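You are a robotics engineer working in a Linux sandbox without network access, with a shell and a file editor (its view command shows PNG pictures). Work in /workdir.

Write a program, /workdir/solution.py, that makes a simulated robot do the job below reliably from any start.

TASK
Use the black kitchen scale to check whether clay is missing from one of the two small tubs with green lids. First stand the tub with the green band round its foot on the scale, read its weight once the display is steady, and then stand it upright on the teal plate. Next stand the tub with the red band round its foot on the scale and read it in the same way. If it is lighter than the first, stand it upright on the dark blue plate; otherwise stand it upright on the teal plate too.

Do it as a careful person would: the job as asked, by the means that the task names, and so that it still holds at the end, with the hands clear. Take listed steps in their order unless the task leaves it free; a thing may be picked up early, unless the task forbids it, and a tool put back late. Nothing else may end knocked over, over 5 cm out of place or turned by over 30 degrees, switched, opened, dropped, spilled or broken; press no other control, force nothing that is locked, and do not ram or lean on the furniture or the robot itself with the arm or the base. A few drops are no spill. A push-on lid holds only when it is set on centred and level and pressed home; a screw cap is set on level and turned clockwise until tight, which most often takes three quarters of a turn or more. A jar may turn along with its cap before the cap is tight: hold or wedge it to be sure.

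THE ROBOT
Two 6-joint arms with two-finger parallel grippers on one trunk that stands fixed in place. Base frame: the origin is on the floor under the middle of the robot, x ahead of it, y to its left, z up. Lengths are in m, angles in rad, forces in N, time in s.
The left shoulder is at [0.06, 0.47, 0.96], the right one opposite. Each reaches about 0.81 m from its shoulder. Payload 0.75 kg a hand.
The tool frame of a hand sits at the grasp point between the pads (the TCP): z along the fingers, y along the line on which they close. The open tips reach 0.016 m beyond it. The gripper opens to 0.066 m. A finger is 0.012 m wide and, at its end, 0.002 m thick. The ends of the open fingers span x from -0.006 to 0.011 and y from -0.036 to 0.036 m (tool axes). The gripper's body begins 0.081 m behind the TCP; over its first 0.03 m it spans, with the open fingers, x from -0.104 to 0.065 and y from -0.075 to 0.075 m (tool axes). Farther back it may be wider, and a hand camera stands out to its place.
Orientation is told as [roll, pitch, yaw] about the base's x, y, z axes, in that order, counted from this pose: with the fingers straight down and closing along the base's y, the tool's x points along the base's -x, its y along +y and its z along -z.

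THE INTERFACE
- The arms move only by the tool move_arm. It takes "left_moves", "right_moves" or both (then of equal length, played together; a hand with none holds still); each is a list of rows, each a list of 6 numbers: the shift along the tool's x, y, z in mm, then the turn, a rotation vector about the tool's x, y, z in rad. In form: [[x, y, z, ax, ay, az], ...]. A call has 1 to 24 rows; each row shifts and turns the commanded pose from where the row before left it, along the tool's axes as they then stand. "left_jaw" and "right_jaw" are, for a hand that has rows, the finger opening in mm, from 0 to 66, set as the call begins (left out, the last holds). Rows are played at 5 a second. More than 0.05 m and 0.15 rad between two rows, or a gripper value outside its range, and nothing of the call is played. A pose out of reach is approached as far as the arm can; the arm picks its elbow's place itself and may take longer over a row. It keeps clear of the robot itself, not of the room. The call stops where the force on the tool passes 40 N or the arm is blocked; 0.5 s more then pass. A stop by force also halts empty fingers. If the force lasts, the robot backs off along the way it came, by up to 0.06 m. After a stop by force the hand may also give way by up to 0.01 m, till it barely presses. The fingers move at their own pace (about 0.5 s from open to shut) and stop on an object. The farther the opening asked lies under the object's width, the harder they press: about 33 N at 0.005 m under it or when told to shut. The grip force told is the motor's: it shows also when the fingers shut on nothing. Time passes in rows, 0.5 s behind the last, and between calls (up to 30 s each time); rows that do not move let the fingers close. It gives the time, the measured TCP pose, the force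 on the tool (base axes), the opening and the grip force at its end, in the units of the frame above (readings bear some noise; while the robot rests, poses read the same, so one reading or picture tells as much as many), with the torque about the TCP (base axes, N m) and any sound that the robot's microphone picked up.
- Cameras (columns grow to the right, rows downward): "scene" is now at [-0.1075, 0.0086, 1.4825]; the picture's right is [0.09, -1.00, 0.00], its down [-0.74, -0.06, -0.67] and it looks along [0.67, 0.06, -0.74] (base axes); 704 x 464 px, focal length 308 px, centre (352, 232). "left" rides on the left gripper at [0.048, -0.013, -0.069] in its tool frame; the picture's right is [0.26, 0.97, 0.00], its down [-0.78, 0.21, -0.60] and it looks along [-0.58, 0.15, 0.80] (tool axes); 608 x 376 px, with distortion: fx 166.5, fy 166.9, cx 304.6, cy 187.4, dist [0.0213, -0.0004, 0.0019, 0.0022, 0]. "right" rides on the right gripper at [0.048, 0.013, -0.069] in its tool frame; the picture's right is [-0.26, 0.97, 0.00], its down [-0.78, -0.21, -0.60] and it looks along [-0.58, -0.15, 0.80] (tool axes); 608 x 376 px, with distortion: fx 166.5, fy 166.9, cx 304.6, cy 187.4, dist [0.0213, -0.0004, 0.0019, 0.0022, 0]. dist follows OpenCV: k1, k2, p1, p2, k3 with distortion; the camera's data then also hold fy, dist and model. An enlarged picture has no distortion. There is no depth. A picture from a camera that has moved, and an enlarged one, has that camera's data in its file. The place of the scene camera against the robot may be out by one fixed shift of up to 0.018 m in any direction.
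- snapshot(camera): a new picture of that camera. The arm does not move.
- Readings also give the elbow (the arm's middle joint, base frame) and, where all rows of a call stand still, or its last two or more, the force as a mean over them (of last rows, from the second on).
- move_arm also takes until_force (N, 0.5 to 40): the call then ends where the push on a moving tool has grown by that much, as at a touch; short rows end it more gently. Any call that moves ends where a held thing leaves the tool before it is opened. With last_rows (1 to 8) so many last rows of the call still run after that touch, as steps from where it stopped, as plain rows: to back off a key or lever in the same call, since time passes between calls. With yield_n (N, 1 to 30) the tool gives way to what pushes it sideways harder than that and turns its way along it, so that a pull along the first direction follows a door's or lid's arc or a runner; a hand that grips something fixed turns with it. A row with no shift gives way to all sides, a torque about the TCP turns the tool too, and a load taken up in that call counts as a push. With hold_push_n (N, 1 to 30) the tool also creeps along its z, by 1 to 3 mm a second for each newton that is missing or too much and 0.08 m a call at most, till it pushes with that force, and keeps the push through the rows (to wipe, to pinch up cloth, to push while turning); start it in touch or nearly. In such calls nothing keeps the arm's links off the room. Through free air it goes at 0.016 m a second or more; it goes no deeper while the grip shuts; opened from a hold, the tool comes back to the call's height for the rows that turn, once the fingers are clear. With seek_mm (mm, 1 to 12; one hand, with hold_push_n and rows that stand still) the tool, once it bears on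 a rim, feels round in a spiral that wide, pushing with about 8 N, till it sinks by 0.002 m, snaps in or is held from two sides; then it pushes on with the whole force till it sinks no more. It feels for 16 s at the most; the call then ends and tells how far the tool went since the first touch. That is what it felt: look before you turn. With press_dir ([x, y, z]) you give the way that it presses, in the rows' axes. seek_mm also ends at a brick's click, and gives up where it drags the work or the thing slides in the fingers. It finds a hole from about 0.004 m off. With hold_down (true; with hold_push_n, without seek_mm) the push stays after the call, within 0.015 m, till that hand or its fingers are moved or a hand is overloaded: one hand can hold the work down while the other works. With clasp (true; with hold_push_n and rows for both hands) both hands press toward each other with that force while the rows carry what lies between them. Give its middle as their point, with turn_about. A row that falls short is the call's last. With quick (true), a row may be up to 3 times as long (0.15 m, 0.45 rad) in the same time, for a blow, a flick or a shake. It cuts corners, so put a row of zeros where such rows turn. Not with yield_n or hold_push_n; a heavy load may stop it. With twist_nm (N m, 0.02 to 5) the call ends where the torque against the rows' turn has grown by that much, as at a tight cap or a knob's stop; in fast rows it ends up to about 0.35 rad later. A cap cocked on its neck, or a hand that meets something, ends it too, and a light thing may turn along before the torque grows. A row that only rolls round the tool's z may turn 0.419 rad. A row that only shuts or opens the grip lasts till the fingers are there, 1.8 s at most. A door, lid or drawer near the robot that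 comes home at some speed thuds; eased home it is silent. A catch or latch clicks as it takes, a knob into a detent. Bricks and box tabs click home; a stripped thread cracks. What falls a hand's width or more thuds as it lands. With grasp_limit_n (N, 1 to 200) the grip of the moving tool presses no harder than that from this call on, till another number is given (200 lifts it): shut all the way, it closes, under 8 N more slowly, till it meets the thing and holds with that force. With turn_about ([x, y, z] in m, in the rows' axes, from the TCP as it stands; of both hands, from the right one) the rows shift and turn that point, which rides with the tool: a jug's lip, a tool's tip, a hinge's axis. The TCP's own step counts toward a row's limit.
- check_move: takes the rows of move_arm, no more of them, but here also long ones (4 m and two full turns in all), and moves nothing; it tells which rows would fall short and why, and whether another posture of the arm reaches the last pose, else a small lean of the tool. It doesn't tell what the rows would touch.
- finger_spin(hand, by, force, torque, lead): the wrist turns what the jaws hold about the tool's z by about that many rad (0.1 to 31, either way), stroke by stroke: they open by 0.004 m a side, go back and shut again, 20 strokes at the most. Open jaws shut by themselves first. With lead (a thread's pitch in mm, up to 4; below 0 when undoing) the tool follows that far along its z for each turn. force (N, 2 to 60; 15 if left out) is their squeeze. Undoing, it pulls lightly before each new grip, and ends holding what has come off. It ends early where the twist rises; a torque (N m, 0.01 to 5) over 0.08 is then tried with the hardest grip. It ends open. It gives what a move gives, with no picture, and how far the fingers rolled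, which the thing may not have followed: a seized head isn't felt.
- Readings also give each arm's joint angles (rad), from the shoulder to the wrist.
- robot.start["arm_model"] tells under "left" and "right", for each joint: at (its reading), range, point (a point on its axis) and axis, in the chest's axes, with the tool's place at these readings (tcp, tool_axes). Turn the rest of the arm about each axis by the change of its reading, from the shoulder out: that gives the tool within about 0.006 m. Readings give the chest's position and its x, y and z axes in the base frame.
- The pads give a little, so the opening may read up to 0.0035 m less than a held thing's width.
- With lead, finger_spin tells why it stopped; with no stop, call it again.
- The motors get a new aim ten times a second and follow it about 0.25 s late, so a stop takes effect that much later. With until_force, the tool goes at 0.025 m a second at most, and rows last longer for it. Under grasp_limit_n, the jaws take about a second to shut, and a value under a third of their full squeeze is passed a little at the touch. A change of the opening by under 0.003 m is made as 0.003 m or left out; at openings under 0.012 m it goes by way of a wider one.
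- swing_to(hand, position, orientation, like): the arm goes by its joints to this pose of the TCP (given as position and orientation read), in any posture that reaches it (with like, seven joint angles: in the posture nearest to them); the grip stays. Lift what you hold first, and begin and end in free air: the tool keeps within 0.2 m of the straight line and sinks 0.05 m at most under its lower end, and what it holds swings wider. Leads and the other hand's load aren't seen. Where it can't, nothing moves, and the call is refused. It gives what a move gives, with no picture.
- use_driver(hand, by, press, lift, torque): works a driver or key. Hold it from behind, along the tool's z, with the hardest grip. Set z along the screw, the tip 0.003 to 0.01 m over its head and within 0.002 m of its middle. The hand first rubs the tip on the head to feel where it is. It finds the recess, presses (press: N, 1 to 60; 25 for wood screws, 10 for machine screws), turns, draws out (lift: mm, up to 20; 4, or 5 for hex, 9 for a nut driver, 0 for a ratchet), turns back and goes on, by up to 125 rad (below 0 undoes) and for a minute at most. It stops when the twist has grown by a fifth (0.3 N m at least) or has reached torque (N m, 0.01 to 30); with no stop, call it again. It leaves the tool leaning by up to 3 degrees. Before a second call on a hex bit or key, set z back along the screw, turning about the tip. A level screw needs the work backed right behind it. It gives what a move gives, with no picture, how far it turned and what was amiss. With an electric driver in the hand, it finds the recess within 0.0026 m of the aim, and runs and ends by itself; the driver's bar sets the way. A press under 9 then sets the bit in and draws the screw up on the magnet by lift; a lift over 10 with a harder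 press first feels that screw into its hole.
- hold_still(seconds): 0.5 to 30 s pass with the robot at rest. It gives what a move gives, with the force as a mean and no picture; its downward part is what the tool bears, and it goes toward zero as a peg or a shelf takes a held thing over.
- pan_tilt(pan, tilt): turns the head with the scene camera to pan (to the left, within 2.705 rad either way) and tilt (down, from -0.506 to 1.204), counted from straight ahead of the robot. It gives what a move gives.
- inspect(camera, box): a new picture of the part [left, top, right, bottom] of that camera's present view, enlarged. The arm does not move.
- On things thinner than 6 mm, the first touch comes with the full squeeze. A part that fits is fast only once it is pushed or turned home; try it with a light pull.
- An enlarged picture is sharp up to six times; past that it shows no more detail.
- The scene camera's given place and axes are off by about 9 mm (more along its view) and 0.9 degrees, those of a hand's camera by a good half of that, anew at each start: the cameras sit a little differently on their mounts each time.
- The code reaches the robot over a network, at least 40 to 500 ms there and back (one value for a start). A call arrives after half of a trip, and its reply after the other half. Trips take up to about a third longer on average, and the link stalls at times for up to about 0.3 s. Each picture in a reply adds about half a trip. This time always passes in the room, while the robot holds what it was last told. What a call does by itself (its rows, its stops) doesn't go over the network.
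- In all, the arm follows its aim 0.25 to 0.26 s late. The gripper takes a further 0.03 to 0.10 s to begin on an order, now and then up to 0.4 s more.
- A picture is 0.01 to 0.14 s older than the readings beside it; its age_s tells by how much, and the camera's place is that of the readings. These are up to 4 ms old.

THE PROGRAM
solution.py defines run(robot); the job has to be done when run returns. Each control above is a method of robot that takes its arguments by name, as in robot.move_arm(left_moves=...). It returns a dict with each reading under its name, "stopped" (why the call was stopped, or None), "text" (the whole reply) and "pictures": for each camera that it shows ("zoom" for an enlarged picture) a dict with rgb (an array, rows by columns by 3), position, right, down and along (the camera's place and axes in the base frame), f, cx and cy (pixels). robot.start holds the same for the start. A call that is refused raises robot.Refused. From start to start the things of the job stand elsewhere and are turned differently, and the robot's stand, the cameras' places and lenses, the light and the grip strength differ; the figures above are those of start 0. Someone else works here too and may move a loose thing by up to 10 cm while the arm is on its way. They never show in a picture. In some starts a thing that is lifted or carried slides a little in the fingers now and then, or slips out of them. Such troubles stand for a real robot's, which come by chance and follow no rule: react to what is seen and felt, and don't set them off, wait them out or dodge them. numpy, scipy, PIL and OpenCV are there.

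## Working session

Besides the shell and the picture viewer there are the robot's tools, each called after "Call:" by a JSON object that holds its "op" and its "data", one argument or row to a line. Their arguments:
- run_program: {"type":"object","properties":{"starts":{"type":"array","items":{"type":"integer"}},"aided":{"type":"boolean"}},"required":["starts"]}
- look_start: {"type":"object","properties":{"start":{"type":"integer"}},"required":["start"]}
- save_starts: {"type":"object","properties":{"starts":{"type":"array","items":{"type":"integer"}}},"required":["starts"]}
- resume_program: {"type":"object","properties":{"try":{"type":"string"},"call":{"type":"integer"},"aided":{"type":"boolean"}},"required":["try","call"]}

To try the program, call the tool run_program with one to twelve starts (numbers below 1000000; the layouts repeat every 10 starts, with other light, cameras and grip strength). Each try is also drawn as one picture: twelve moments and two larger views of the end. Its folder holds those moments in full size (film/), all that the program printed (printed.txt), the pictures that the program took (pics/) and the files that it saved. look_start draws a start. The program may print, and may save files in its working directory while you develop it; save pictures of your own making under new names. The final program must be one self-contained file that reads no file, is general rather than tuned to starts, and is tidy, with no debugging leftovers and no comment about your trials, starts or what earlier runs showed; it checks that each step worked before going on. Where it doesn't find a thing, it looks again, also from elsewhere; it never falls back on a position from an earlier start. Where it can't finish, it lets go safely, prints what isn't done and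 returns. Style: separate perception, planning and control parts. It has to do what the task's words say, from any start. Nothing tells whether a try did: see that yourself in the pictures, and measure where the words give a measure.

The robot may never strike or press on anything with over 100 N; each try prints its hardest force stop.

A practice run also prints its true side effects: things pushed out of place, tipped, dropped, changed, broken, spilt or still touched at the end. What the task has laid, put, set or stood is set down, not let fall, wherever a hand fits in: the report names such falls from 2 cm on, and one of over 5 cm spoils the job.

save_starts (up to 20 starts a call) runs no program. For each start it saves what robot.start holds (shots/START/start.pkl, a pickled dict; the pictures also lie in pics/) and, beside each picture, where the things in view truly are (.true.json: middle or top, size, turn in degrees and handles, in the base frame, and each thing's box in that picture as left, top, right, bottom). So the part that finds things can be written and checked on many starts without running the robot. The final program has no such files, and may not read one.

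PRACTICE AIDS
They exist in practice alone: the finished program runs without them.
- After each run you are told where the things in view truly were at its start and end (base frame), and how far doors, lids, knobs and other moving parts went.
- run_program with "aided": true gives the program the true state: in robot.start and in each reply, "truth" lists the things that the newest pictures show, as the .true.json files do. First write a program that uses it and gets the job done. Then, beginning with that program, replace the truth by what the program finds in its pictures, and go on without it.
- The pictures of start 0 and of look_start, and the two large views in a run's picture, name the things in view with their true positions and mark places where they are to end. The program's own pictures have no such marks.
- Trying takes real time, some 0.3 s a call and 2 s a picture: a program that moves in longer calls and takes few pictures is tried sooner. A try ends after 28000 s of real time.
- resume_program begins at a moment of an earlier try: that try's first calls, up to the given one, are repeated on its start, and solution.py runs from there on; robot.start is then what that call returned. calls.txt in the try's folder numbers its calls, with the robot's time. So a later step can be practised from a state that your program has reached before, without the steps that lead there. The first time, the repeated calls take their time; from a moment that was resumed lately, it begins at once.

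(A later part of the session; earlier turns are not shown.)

View /tmp/m0.png

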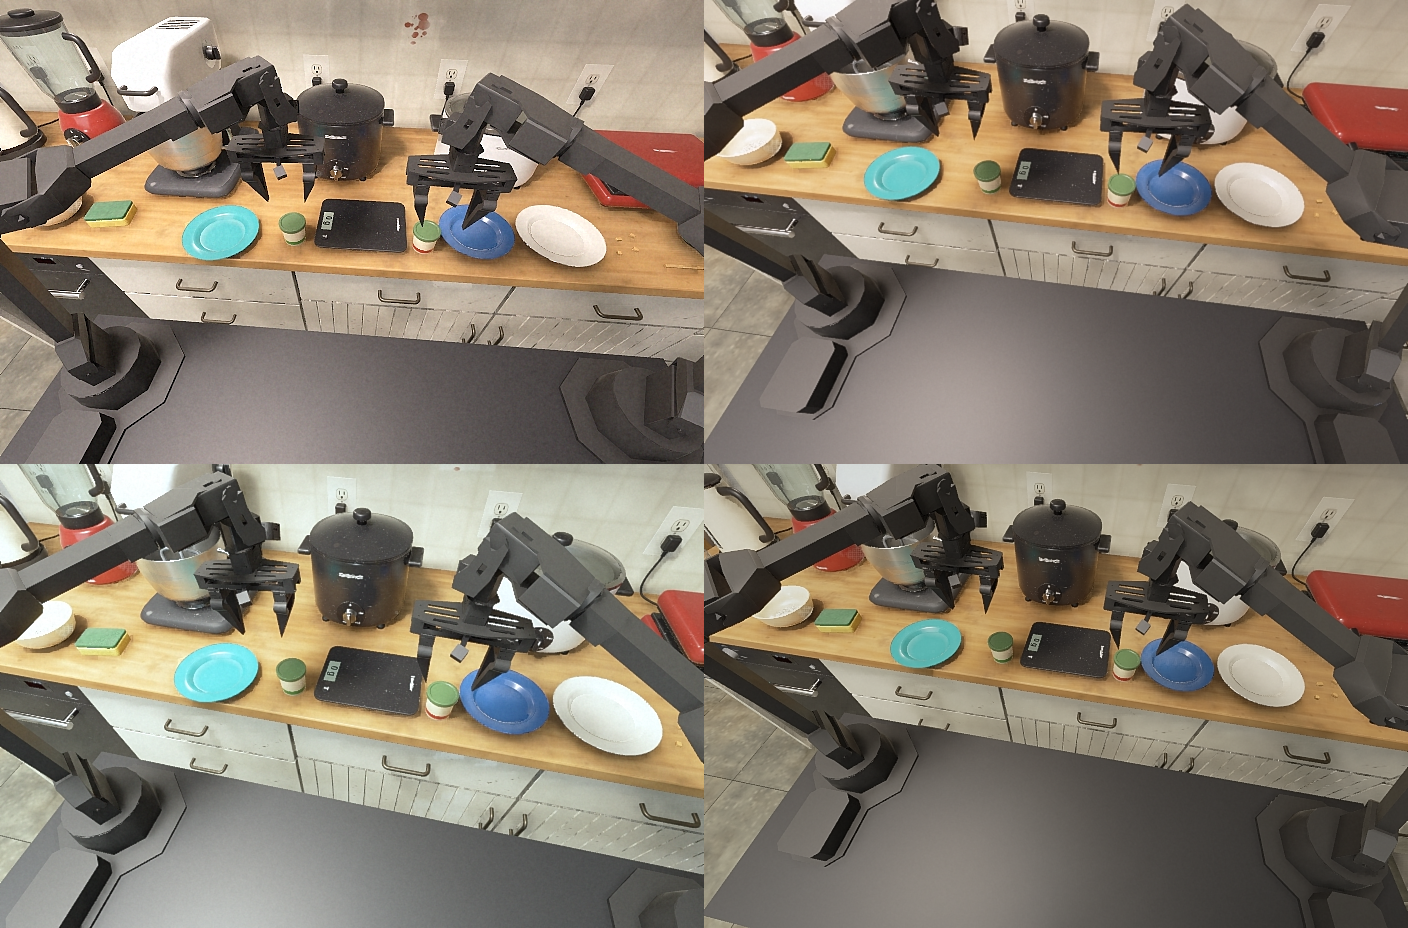

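View /tmp/m1.png

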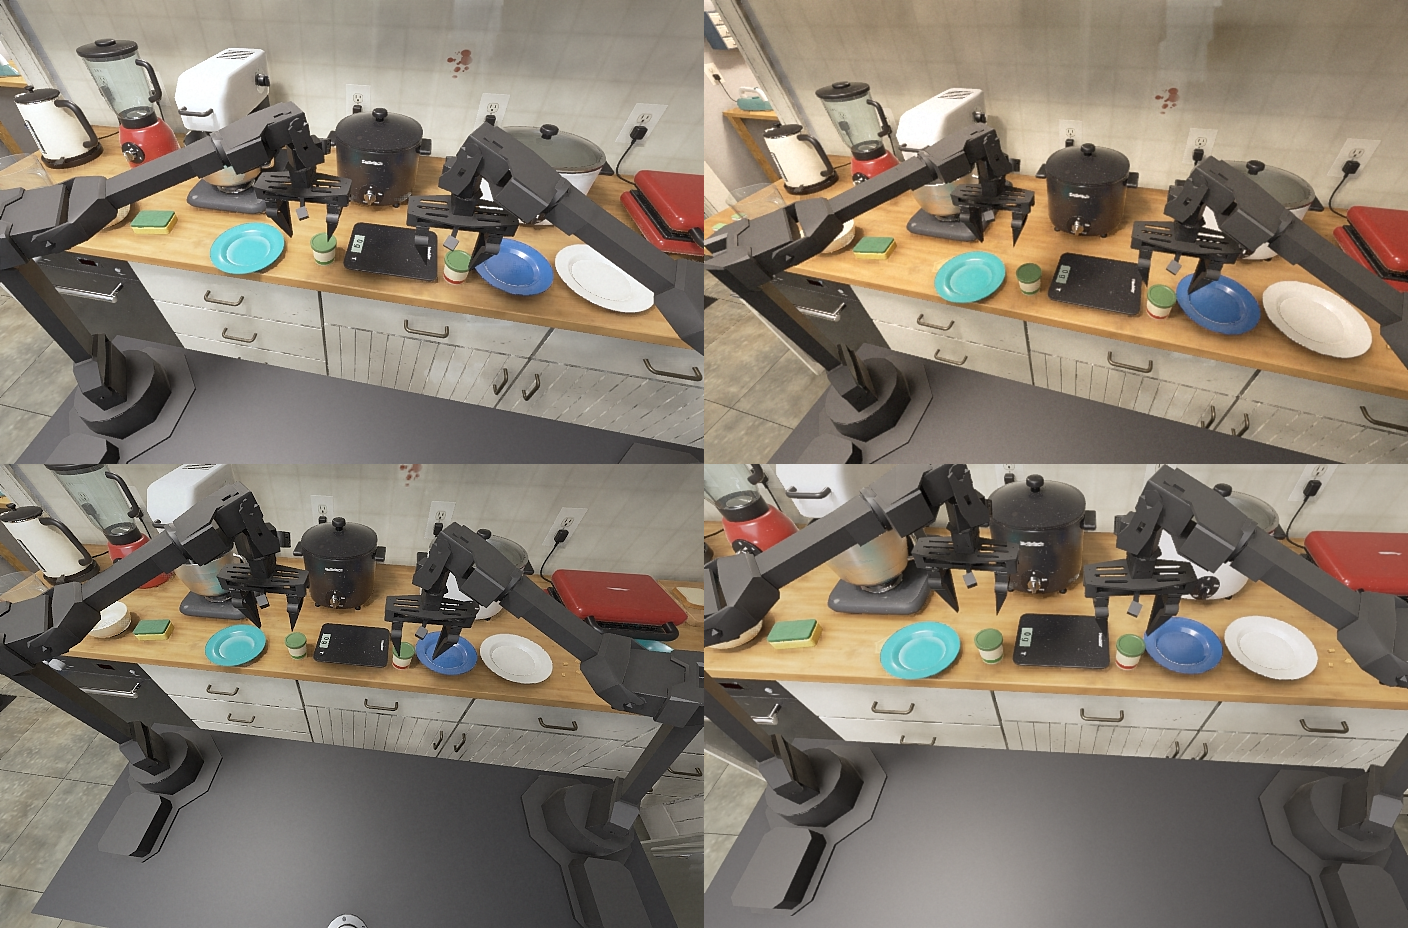

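View /tmp/m2.png

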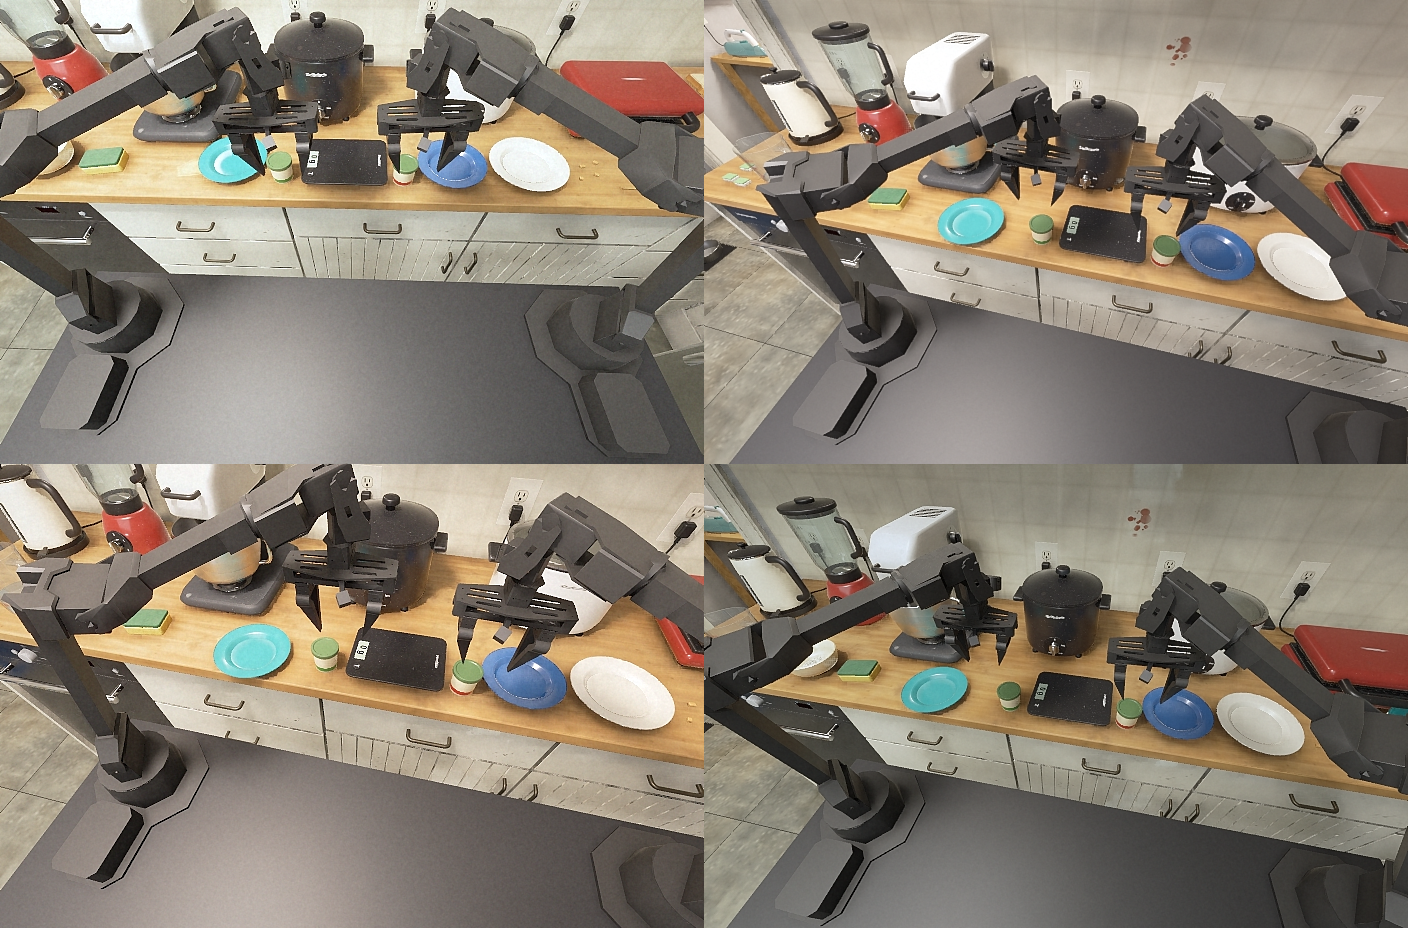

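```bash
cd /workdir; cat > solution.py <<'E'
import numpy as np
def proj(p,X):
    d=np.array(X)-p['position']
    return p['cx']+p['f']*d@p['right']/(d@p['along']), p['cy']+p['f']*d@p['down']/(d@p['along'])
def run(robot):
    s=robot.start
    print([ (t['name'],t.get('centre')) for t in s['truth']] if isinstance(s.get('truth'),list) else s.get('truth'))
    p=s['pictures']['scene']
    for X,h in [((0.43,0.1,0.918),30),((0.38,0.19,0.93),40),((0.375,0.369,0.91),55),((0.3,0.168,1.15),80),((0.38,-0.12,0.93),40)]:
        u,v=proj(p,X)
        r=robot.inspect(camera='scene',box=[int(u-h*1.5),int(v-h),int(u+h*1.5),int(v+h)])
        z=r['pictures']['zoom']
        print(r['text'],{k:(v if k!='rgb' else v.shape) for k,v in z.items()})
    r=robot.inspect(camera='left',box=[200,90,400,230])
    z=r['pictures']['zoom']
    print(r['text'],{k:(v if k!='rgb' else v.shape) for k,v in z.items()})
    r=robot.move_arm(left_moves=[[0,0,0,0,0,0.1]]*15,right_moves=[[0,0,0,0,0,0.0]]*15,left_jaw=66,right_jaw=0)
    print(r['text'],list(r['pictures']), [k for k in r])
    u,v=proj(p,(0.3,0.168,1.17))
    r=robot.inspect(camera='scene',box=[int(u-120),int(v-80),int(u+120),int(v+80)])
    r=robot.hold_still(seconds=1)
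    print(r['text'],list(r['pictures']))
    r=robot.check_move(left_moves=[[0,0,100,0,0,0.1],[0,-900,0,0,0,0]])
    print(r['text'],[k for k in r])
    r=robot.pan_tilt(pan=0.1,tilt=0.8)
    print(r['text'],list(r['pictures']))
E
```

```text
(no output)
```

Call:
{"op": "run_program", "data": {
  "starts": [0],
  "aided": true
}}

```text
start 0: the program ran to its end; ended at 8 s after 11 calls; force stops 0; side effects: none; picture: runs/002_start0/film.png
truly, at the start (base frame, m): modelling clay tub middle [0.38, 0.19, 0.929], turned 90.0 degrees; kitchen scale pan top [0.43, 0.012, 0.918], turned 180.0 degrees; side plate middle [0.375, 0.369, 0.911], turned -5.0 degrees; modelling clay tub middle [0.38, -0.12, 0.929], turned 90.0 degrees; side plate middle [0.43, -0.25, 0.911], turned 90.0 degrees; lid middle [0.38, 0.19, 0.956], turned 90.0 degrees; lid middle [0.38, -0.12, 0.956], turned 90.0 degrees; kitchen scale tare button middle [0.375, 0.116, 0.919], slid to -0.0 (shut 0.0, open 0.002); kitchen scale middle [0.43, 0.03, 0.909], turned 180.0 degrees; rice cooker heat dial middle [0.583, 0.11, 0.952], turned to 210.0 degrees (shut 210.0, open 0.0); rice cooker lid middle [0.713, 0.11, 1.115], turned -90.0 degrees; slow cooker heat dial middle [0.583, -0.32, 0.952], turned to 210.0 degrees (shut 210.0, open 0.0); rice cooker middle [0.713, 0.11, 0.995], turned -90.0 degrees; side plate middle [0.435, -0.45, 0.911], turned 90.0 degrees
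truly, at the end (base frame, m): modelling clay tub middle [0.38, 0.19, 0.929], turned 90.0 degrees; kitchen scale pan top [0.43, 0.012, 0.918], turned 180.0 degrees; side plate middle [0.375, 0.369, 0.911], turned -5.0 degrees; modelling clay tub middle [0.38, -0.12, 0.929], turned 90.0 degrees; side plate middle [0.43, -0.25, 0.911], turned 90.0 degrees; lid middle [0.38, 0.19, 0.956], turned 90.0 degrees; lid middle [0.38, -0.12, 0.956], turned 90.0 degrees; kitchen scale tare button middle [0.375, 0.116, 0.919], slid to -0.0 (shut 0.0, open 0.002); kitchen scale middle [0.43, 0.03, 0.909], turned 180.0 degrees; rice cooker heat dial middle [0.583, 0.11, 0.952], turned to 210.0 degrees (shut 210.0, open 0.0); rice cooker lid middle [0.713, 0.11, 1.115], turned -90.0 degrees; rice cooker middle [0.713, 0.11, 0.995], turned -90.0 degrees; side plate middle [0.435, -0.45, 0.911], turned 90.0 degrees
truly, parts that move: kitchen scale tare button slides from 0 (shut) to 2 (open) mm: -0 at the start, -0 to -0 on the way, -0 at the end; rice cooker heat dial turns from 210 (shut) to 0 (open) degrees: 210 at the start, 210 to 210 on the way, 210 at the end; slow cooker heat dial turns from 210 (shut) to 0 (open) degrees: 210 at the start, 210 to 210 on the way, 210 at the end
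665]
right joints allow a turn about the tool's z of: [1.92, -4.014]
chest position: [-0.0, 0.0, 0.9598]
chest axes: [[1.0, 0.0, 0.0], [0.0, 1.0, 0.0], [0.0, 0.0, 1.0]]
head pan, tilt: [0.087, 0.833] [] ['stopped', 'text', 't', 'left_position', 'left_orientation', 'left_ft_force', 'left_wrist_torque', 'left_finger_gap', 'left_grasp_force', 'left_joint angles', 'left_elbow', 'right_position', 'right_orientation', 'right_ft_force', 'right_wrist_torque', 'right_finger_gap', 'right_grasp_force', 'right_joint angles', 'right_elbow', "left joints allow a turn about the tool's z of", "right joints allow a turn about the tool's z of", 'chest position', 'chest axes', 'head pan, tilt', 'truth', 'pictures']
t: 6.8
left_position: [0.3126, 0.1688, 1.1077]
left_orientation: [-0.008, 0.009, -1.498]
left_ft_force: [1.1, -2.4, 1.4]
left_mean force: [0.99, -1.91, 1.64]
left_wrist_torque: [0.1, -0.1, 0.01]
left_finger_gap: 0.066
left_grasp_force: 0.0
left_joint angles: [0.873, 0.141, 0.0, 1.23, 0.002, 1.78, -0.625]
left_elbow: [0.1248, 0.3921, 1.2488]
right_position: [0.2677, -0.1107, 1.109]
right_orientation: [-0.009, 0.007, 0.002]
right_ft_force: [-1.9, -1.7, -2.0]
right_mean force: [-1.33, -1.57, -2.05]
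right_wrist_torque: [0.12, -0.17, 0.02]
right_finger_gap: 0.0
right_grasp_force: 25.8
right_joint angles: [1.045, 0.227, 0.0, 1.108, 0.002, 1.817, 1.044]
right_elbow: [0.123, -0.3611, 1.239]
chest position: [-0.0, 0.0, 0.9598]
chest axes: [[1.0, 0.0, 0.0], [0.0, 1.0, 0.0], [0.0, 0.0, 1.0]]
head pan, tilt: [0.087, 0.833] []
left hand would fall short: row 2 (row 2: the arm is stretched; short by 0.175 m and 0.0 rad; no clear posture reaches the last pose from here) ['stopped', 'text', 'left hand would fall short', 'truth', 'pictures']
t: 8.0
left_position: [0.3126, 0.1688, 1.1077]
left_orientation: [-0.008, 0.009, -1.498]
left_ft_force: [0.2, -1.7, 1.3]
left_wrist_torque: [0.09, -0.08, 0.06]
left_finger_gap: 0.066
left_grasp_force: 0.2
left_joint angles: [0.873, 0.141, 0.0, 1.23, 0.002, 1.78, -0.625]
left_elbow: [0.1248, 0.3921, 1.2488]
right_position: [0.2677, -0.1108, 1.1091]
right_orientation: [-0.009, 0.007, 0.002]
right_ft_force: [-0.5, -1.2, -1.5]
right_wrist_torque: [0.11, -0.17, -0.02]
right_finger_gap: 0.0
right_grasp_force: 25.5
right_joint angles: [1.045, 0.227, 0.0, 1.108, 0.003, 1.817, 1.044]
right_elbow: [0.123, -0.3611, 1.239]
chest position: [-0.0, 0.0, 0.9598]
chest axes: [[1.0, 0.0, 0.0], [0.0, 1.0, 0.0], [0.0, 0.0, 1.0]]
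head pan, tilt: [0.098, 0.799] []
```

```bash
cd /workdir; ls -R runs | head -80; cat runs/002_start0/printed.txt | cut -c1-600 | head -90; cat runs/002_start0/calls.txt
```

```text
runs:
002_start0

runs/002_start0:
calls.txt
film
film.png
pics
printed.txt
solution.py

runs/002_start0/film:
00_0s.png
01_0s.png
02_0s.png
03_5s.png
04_5s.png
05_5s.png
06_5s.png
07_5s.png
08_5s.png
09_8s.png
10_8s.png
11_8s.png

runs/002_start0/pics:
000_left.json
000_left.png
000_right.json
000_right.png
000_scene.json
000_scene.png
001_zoom.json
001_zoom.png
002_zoom.json
002_zoom.png
003_zoom.json
003_zoom.png
004_zoom.json
004_zoom.png
005_zoom.json
005_zoom.png
006_zoom.json
006_zoom.png
008_zoom.json
008_zoom.png
[('modelling clay tub', [0.38, 0.19, 0.929]), ('kitchen scale pan', None), ('side plate', [0.375, 0.369, 0.911]), ('modelling clay tub', [0.38, -0.12, 0.929]), ('side plate', [0.43, -0.25, 0.911]), ('lid', [0.38, 0.19, 0.956]), ('lid', [0.38, -0.12, 0.956]), ('kitchen scale tare button', [0.375, 0.116, 0.919]), ('kitchen scale', [0.43, 0.03, 0.909]), ('rice cooker heat dial', [0.583, 0.11, 0.952]), ('rice cooker lid', [0.713, 0.11, 1.115]), ('slow cooker heat dial', [0.583, -0.32, 0.952]), ('rice cooker', [0.713, 0.11, 0.995]), ('side plate', [0.435, -0.45, 0.911])]
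7.73 times; it has an f, cx and cy of its own {'position': array([-0.1075,  0.0086,  1.4825]), 'right': array([ 0.0867, -0.9962,  0.    ]), 'down': array([-0.7367, -0.0641, -0.6732]), 'along': array([ 0.6707,  0.0583, -0.7394]), 'f': 2382.2, 'cx': 491.2, 'cy': 301.6, 'age_s': 0.027, 'rgb': (464, 704, 3)}
5.80 times; it has an f, cx and cy of its own {'position': array([-0.1075,  0.0086,  1.4825]), 'right': array([ 0.0867, -0.9962,  0.    ]), 'down': array([-0.7367, -0.0641, -0.6732]), 'along': array([ 0.6707,  0.0583, -0.7394]), 'f': 1786.6, 'cx': 688.4, 'cy': 232.0, 'age_s': 0.047, 'rgb': (464, 704, 3)}
4.22 times; it has an f, cx and cy of its own {'position': array([-0.1075,  0.0086,  1.4825]), 'right': array([ 0.0867, -0.9962,  0.    ]), 'down': array([-0.7367, -0.0641, -0.6732]), 'along': array([ 0.6707,  0.0583, -0.7394]), 'f': 1299.4, 'cx': 889.8, 'cy': 223.6, 'age_s': 0.033, 'rgb': (464, 704, 3)}
2.90 times; it has an f, cx and cy of its own {'position': array([-0.1075,  0.0086,  1.4825]), 'right': array([ 0.0867, -0.9962,  0.    ]), 'down': array([-0.7367, -0.0641, -0.6732]), 'along': array([ 0.6707,  0.0583, -0.7394]), 'f': 893.3, 'cx': 560.8, 'cy': 379.9, 'age_s': 0.043, 'rgb': (464, 704, 3)}
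5.80 times; it has an f, cx and cy of its own {'position': array([-0.1075,  0.0086,  1.4825]), 'right': array([ 0.0867, -0.9962,  0.    ]), 'down': array([-0.7367, -0.0641, -0.6732]), 'along': array([ 0.6707,  0.0583, -0.7394]), 'f': 1786.6, 'cx': -65.6, 'cy': 185.6, 'age_s': 0.03, 'rgb': (464, 704, 3)}
2.71 times; it has an f, cx and cy of its own {'position': array([0.2657, 0.1566, 1.1763]), 'right': array([-0.2557,  0.9667,  0.0121]), 'down': array([0.7817, 0.1993, 0.591 ]), 'along': array([ 0.569 ,  0.1605, -0.8065]), 'f': 451.7, 'cx': 317.2, 'cy': 262.5, 'age_s': 0.048, 'rgb': (378, 608, 3)}
t: 4.9
left_position: [0.3126, 0.1687, 1.1078]
left_orientation: [-0.007, 0.009, -1.495]
left_ft_force: [1.1, -2.3, 1.9]
left_wrist_torque: [0.09, -0.07, 0.07]
left_finger_gap: 0.066
left_grasp_force: 0.1
left_joint angles: [0.873, 0.141, 0.0, 1.23, 0.002, 1.78, -0.621]
left_elbow: [0.1248, 0.3921, 1.2488]
right_position: [0.2677, -0.1107, 1.109]
right_orientation: [-0.009, 0.007, 0.002]
right_ft_force: [-1.1, -2.5, -1.8]
right_wrist_torque: [0.1, -0.18, -0.02]
right_finger_gap: 0.0
right_grasp_force: 26.3
right_joint angles: [1.045, 0.227, 0.0, 1.108, 0.002, 1.817, 1.044]
right_elbow: [0.123, -0.3611, 1.239]
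left joints allow a turn about the tool's z of: [2.269, -3.665]
right joints allow a turn about the tool's z of: [1.92, -4.014]
chest position: [-0.0, 0.0, 0.9598]
chest axes: [[1.0, 0.0, 0.0], [0.0, 1.0, 0.0], [0.0, 0.0, 1.0]]
head pan, tilt: [0.087, 0.833] [] ['stopped', 'text', 't', 'left_position', 'left_orientation', 'left_ft_force', 'left_wrist_torque', 'left_finger_gap', 'left_grasp_force', 'left_joint angles', 'left_elbow', 'right_position', 'right_orientation', 'right_ft_force', 'right_wrist_torque', 'right_finger_gap', 'right_grasp_force', 'right_joint angles', 'right_elbow', "left joints allow a turn about the tool's z of", "right joints allow a turn about the tool's z of", 'chest position', 'chest axes', 'head pan, tilt', 'truth', 'pictures']
t: 6.8
left_position: [0.3126, 0.1688, 1.1077]
left_orientation: [-0.008, 0.009, -1.498]
left_ft_force: [1.1, -2.4, 1.4]
left_mean force: [0.99, -1.91, 1.64]
left_wrist_torque: [0.1, -0.1, 0.01]
left_finger_gap: 0.066
left_grasp_force: 0.0
left_joint angles: [0.873, 0.141, 0.0, 1.23, 0.002, 1.78, -0.625]
left_elbow: [0.1248, 0.3921, 1.2488]
right_position: [0.2677, -0.1107, 1.109]
right_orientation: [-0.009, 0.007, 0.002]
right_ft_force: [-1.9, -1.7, -2.0]
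right_mean force: [-1.33, -1.57, -2.05]
right_wrist_torque: [0.12, -0.17, 0.02]
right_finger_gap: 0.0
right_grasp_force: 25.8
right_joint angles: [1.045, 0.227, 0.0, 1.108, 0.002, 1.817, 1.044]
right_elbow: [0.123, -0.3611, 1.239]
chest position: [-0.0, 0.0, 0.9598]
chest axes: [[1.0, 0.0, 0.0], [0.0, 1.0, 0.0], [0.0, 0.0, 1.0]]
head pan, tilt: [0.087, 0.833] []
left hand would fall short: row 2 (row 2: the arm is stretched; short by 0.175 m and 0.0 rad; no clear posture reaches the last pose from here) ['stopped', 'text', 'left hand would fall short', 'truth', 'pictures']
t: 8.0
left_position: [0.3126, 0.1688, 1.1077]
left_orientation: [-0.008, 0.009, -1.498]
left_ft_force: [0.2, -1.7, 1.3]
left_wrist_torque: [0.09, -0.08, 0.06]
left_finger_gap: 0.066
left_grasp_force: 0.2
left_joint angles: [0.873, 0.141, 0.0, 1.23, 0.002, 1.78, -0.625]
left_elbow: [0.1248, 0.3921, 1.2488]
right_position: [0.2677, -0.1108, 1.1091]
right_orientation: [-0.009, 0.007, 0.002]
right_ft_force: [-0.5, -1.2, -1.5]
right_wrist_torque: [0.11, -0.17, -0.02]
right_finger_gap: 0.0
right_grasp_force: 25.5
right_joint angles: [1.045, 0.227, 0.0, 1.108, 0.003, 1.817, 1.044]
right_elbow: [0.123, -0.3611, 1.239]
chest position: [-0.0, 0.0, 0.9598]
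chest axes: [[1.0, 0.0, 0.0], [0.0, 1.0, 0.0], [0.0, 0.0, 1.0]]
head pan, tilt: [0.098, 0.799] []
1 0.1 s inspect
2 0.3 s inspect
3 0.5 s inspect
4 0.7 s inspect
5 1.0 s inspect
6 1.2 s inspect
7 4.9 s move_arm
8 5.0 s inspect
9 6.8 s hold_still
10 6.9 s check_move
11 8.0 s pan_tilt
```

```bash
cd /workdir; mkdir -p tools; cat > tools/mont.py <<'E'
import sys
from PIL import Image, ImageDraw
def mont(files,out,cols=2,scale=1.0,label=True):
    ims=[Image.open(f).convert('RGB') for f in files]
    w=int(max(i.width for i in ims)*scale);h=int(max(i.height for i in ims)*scale)
    rows=(len(ims)+cols-1)//cols
    M=Image.new('RGB',(w*cols,h*rows))
    d=ImageDraw.Draw(M)
    for k,i in enumerate(ims):
        if scale!=1: i=i.resize((int(i.width*scale),int(i.height*scale)),Image.LANCZOS)
        M.paste(i,((k%cols)*w,(k//cols)*h))
        if label: d.text(((k%cols)*w+3,(k//cols)*h+3),files[k].replace('runs/','').replace('pics/',''),fill=(255,255,0))
    M.save(out)
if __name__=='__main__':
    mont(sys.argv[4:],sys.argv[1],int(sys.argv[2]),float(sys.argv[3]))
E
python3 tools/mont.py /tmp/a.png 2 1 runs/002_start0/pics/00[1-8]_zoom.png; python3 tools/mont.py /tmp/b.png 1 2 runs/002_start0/pics/000_{left,right}.png
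```

```text
(no output)
```

View /tmp/a.png

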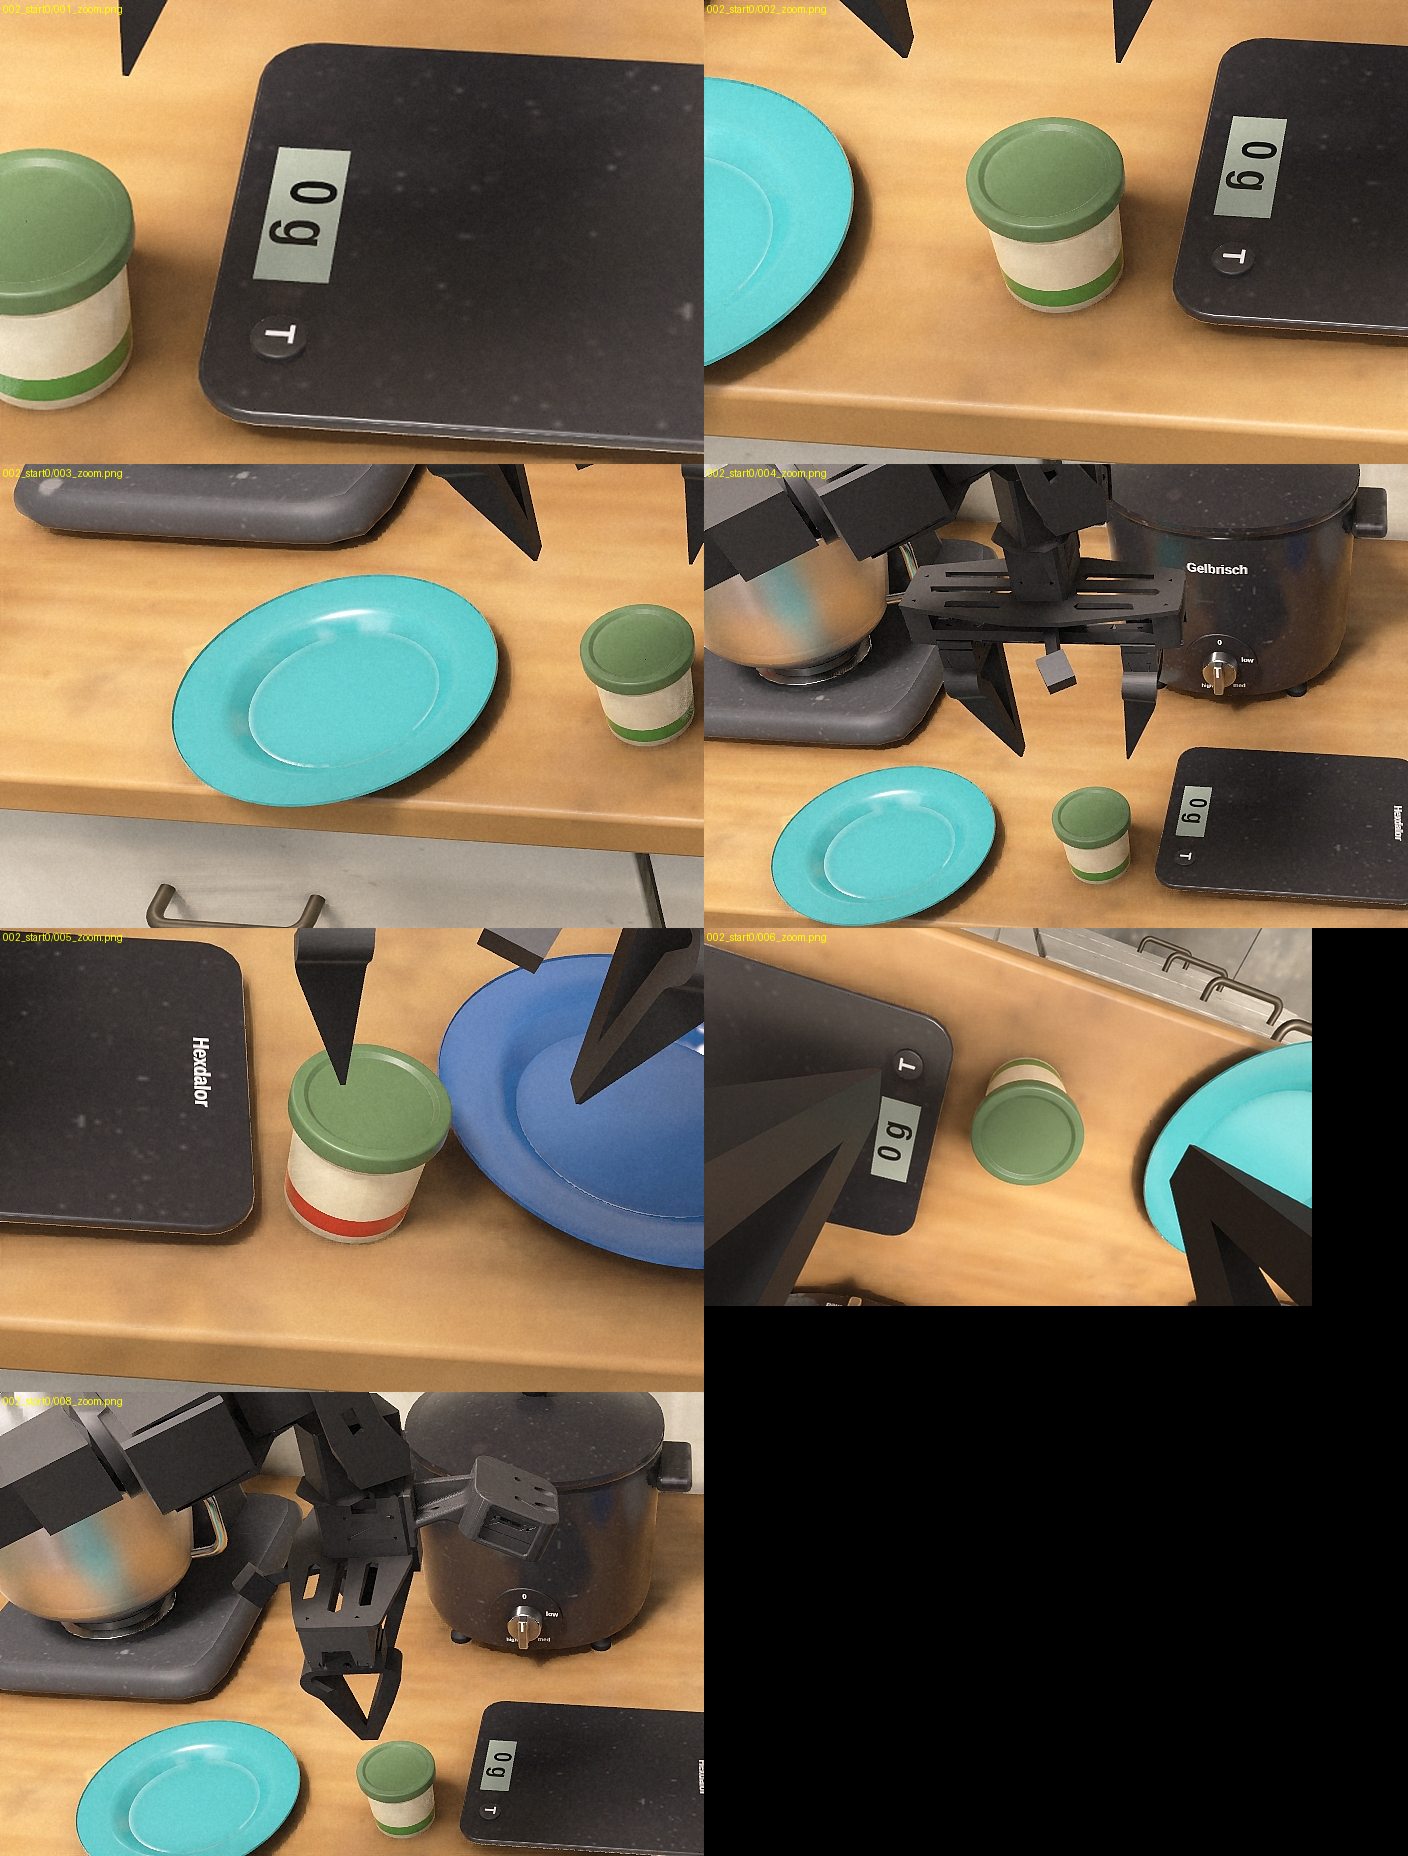

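View /tmp/b.png

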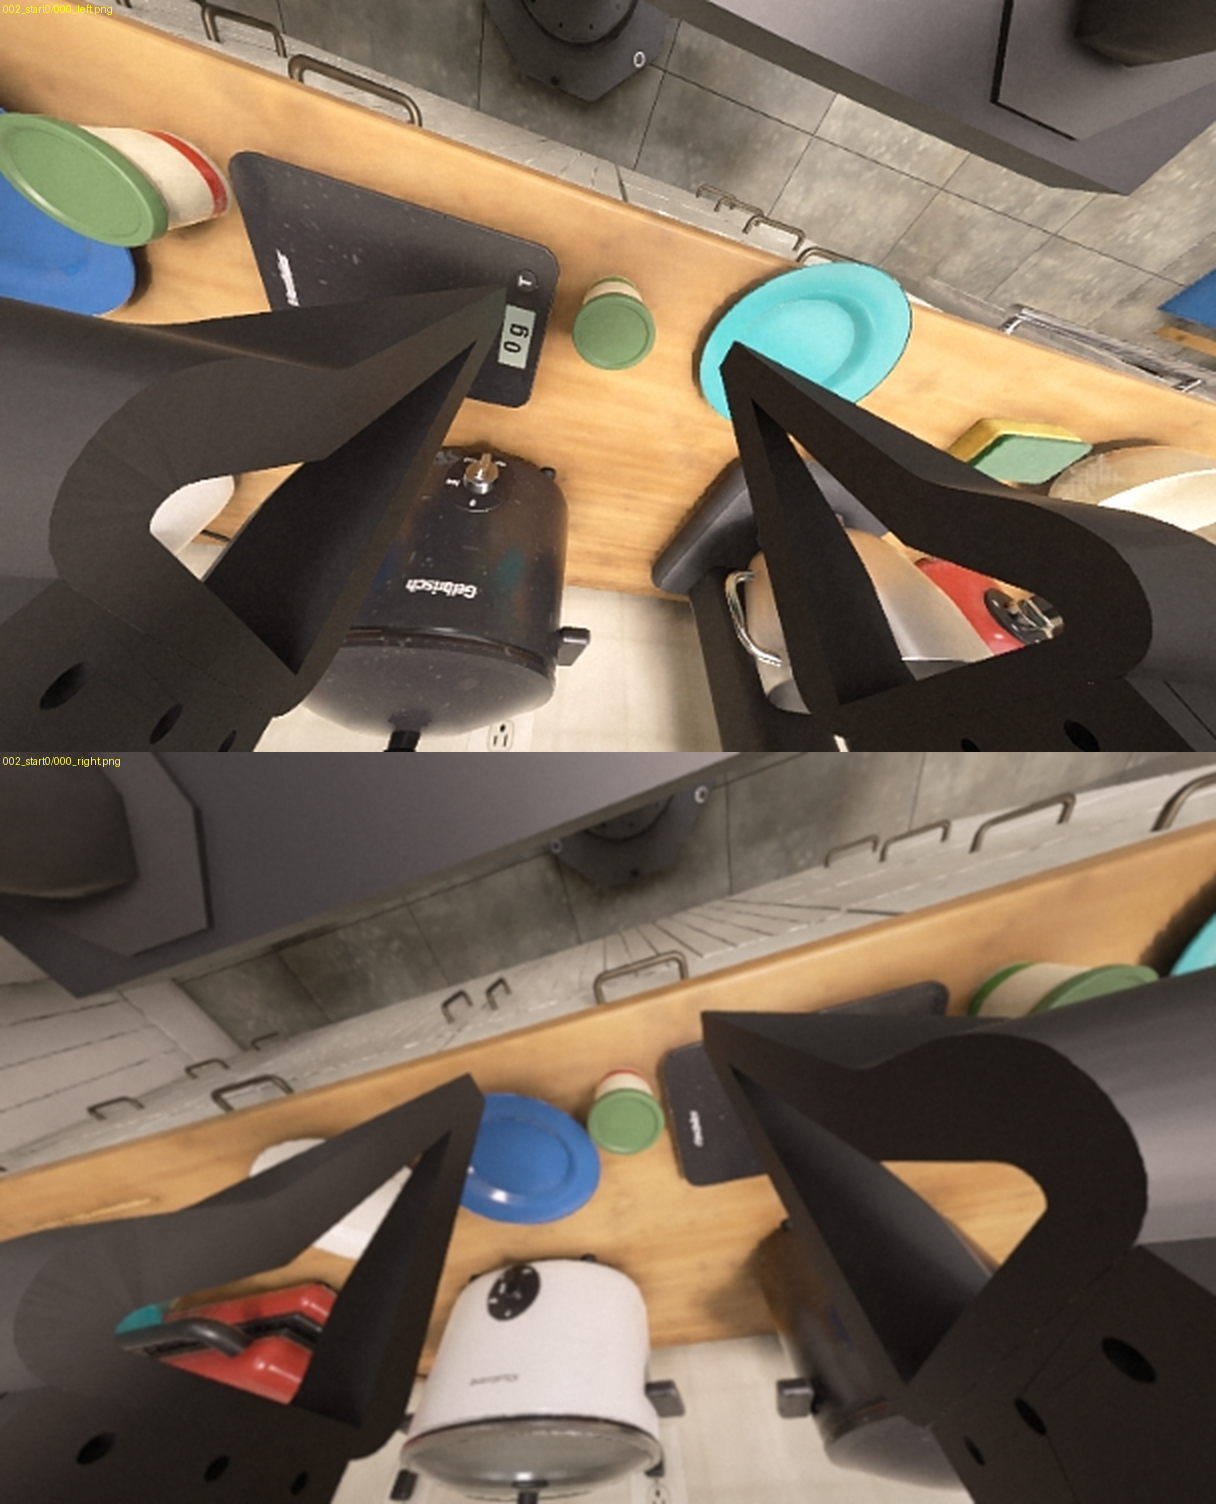

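View /workdir/runs/002_start0/film.png

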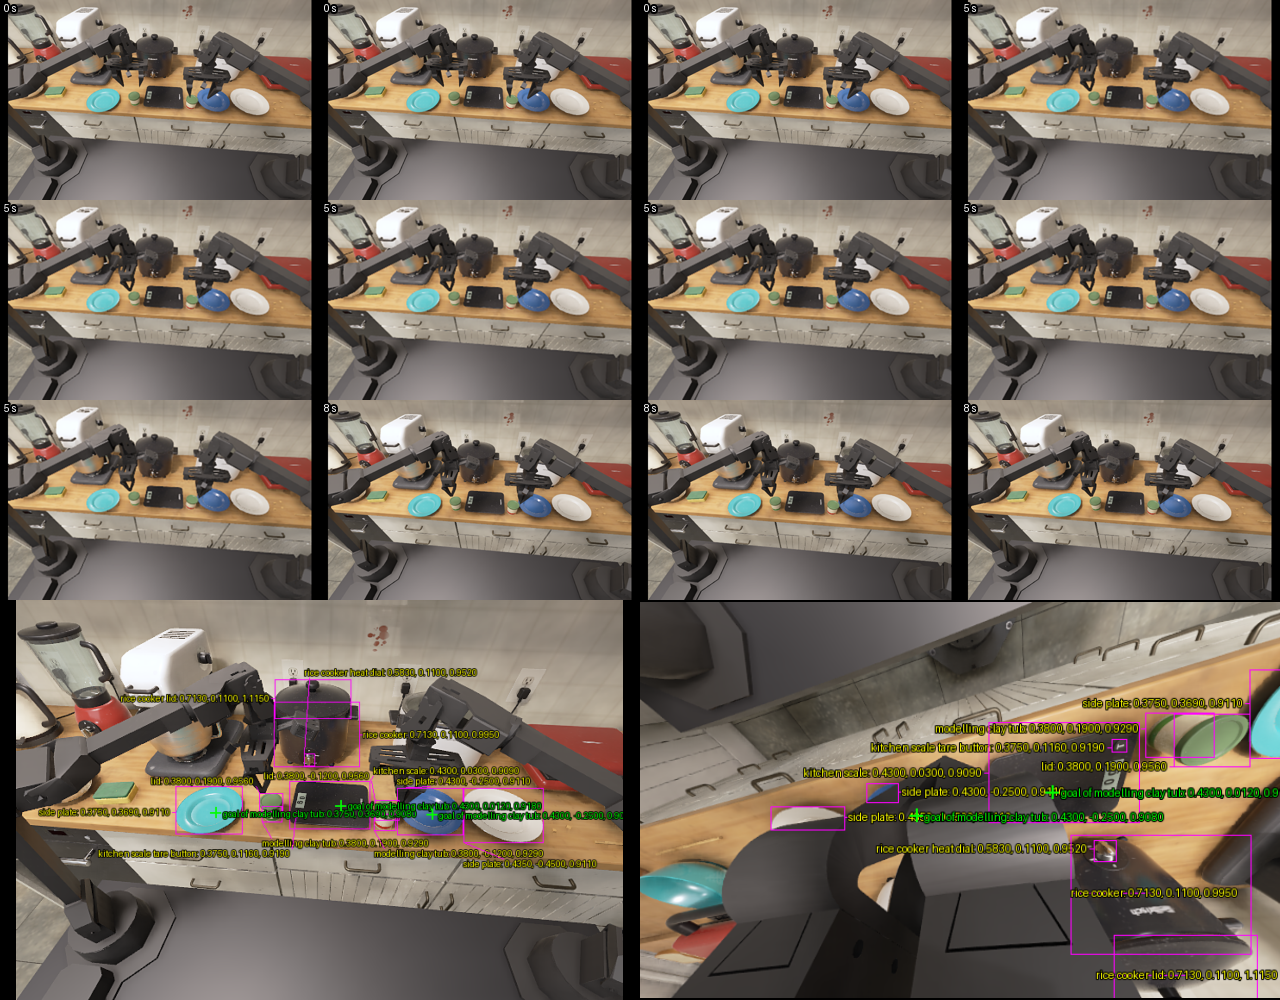

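```bash
cd /workdir; cat > tools/devlib.py <<'E'
import numpy as np, pickle
from scipy.spatial.transform import Rotation as Rot
np.set_printoptions(precision=4,suppress=True,linewidth=160)
R0=np.diag([-1.,1,-1])
def proj(p,X):
    d=np.array(X)-p['position']
    return p['cx']+p['f']*d@p['right']/(d@p['along']), p['cy']+p['f']*d@p['down']/(d@p['along'])
def ori(yaw,tilt):
    return Rot.from_euler('ZY',[yaw,-tilt]).as_matrix()@R0
class Dev:
    def __init__(s,robot):
        s.r=robot; s.last=robot.start; s.scene=robot.start['pictures'].get('scene')
    def pose(s,h):
        return np.array(s.last[h+'_position']), Rot.from_euler('xyz',s.last[h+'_orientation']).as_matrix()@R0
    def rows(s,p0,A,p1,B,step=0.03,ang=0.1):
        rv=Rot.from_matrix(A.T@B).as_rotvec()
        n=int(max(1,np.ceil(np.linalg.norm(p1-p0)/step),np.ceil(np.linalg.norm(rv)/ang)))
        out=[]
        for i in range(n):
            Ri=A@Rot.from_rotvec(rv*i/n).as_matrix()
            out.append([*map(float,Ri.T@(p1-p0)/n*1000),*map(float,rv/n)])
        return out
    def go(s,h,p,R=None,jaw=None,step=0.03,ang=0.1,verbose=True,**kw):
        p0,A=s.pose(h); p=np.array(p,float)
        if R is None:R=A
        rows=s.rows(p0,A,p,R,step,ang)
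        for i in range(0,len(rows),24):
            a={h+'_moves':rows[i:i+24]}
            if jaw is not None:a[h+'_jaw']=jaw
            s.last=s.r.move_arm(**a,**kw)
            if s.last['stopped']: print('STOP',s.last['stopped']);break
        q,B=s.pose(h)
        if verbose: print(h,'t',s.last['t'],'at',q,'err mm',(q-p)*1000,'deg',np.degrees(Rot.from_matrix(B@R.T).as_rotvec()).round(2),'F',s.last[h+'_ft_force'],'gap',s.last[h+'_finger_gap'],s.last[h+'_grasp_force'])
    def zoom(s,X,h):
        u,v=proj(s.scene,X)
        w=h*704/464
        return s.r.inspect(camera='scene',box=[int(u-w),int(v-h),int(u+w),int(v+h)])
E
cat tools/devlib.py - > solution.py <<'E'
def run(robot):
    d=Dev(robot)
    d.go('right',(0.3,-0.45,1.15))
    cam=d.scene['position']
    P=np.array([0.25,0.0,1.15])
    ray=(P-cam)/np.linalg.norm(P-cam)
    z=np.cross(ray,[0,0,1.]);z/=np.linalg.norm(z)
    print('z',z)
    x=ray; y=np.cross(z,x)
    A=np.stack([x,y,z],1)
    y2=-ray; B=np.stack([np.cross(y2,z),y2,z],1)
    y2=ray; C=np.stack([np.cross(y2,z),y2,z],1)
    d.go('left',(0.3,0.15,1.2),ori(-1.57,0))
    d.go('left',P,ori(-1.57,1.57))
    d.go('left',P,A);d.go('left',P,A);d.go('left',P,A)
    print(d.last['text'])
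    d.zoom(P-0.04*z,45); d.zoom(P-0.1*z,100)
    d.go('left',P,A,jaw=0); d.zoom(P-0.04*z,45)
    D=B if B[2,0]<0 else C
    d.go('left',P,D);d.go('left',P,D)
    print(d.last['text'])
    d.zoom(P-0.04*z,45); d.zoom(P-0.1*z,100)
    d.go('left',(0.3,0.25,1.15),ori(-0.7,0.8),jaw=66)
    # small-move behaviour
    T=np.array([0.34,0.23,1.02]);R=ori(-0.7,0.8)
    for i in range(5): d.go('left',T,R)
    for i in range(3):
        d.last=robot.move_arm(left_moves=[[0,0,0,0,0,0]]); print('zero',d.pose('left')[0])
    for k,s in [(1,1)]*8+[(1,-1)]*10+[(2,1)]*8+[(2,-1)]*10:
        row=[0]*6;row[k]=s
        d.last=robot.move_arm(left_moves=[row]); print(k,s,R.T@(d.pose('left')[0]-T)*1000,d.last['left_ft_force'],d.last['left_joint angles'])
E
```

```text
(no output)
```

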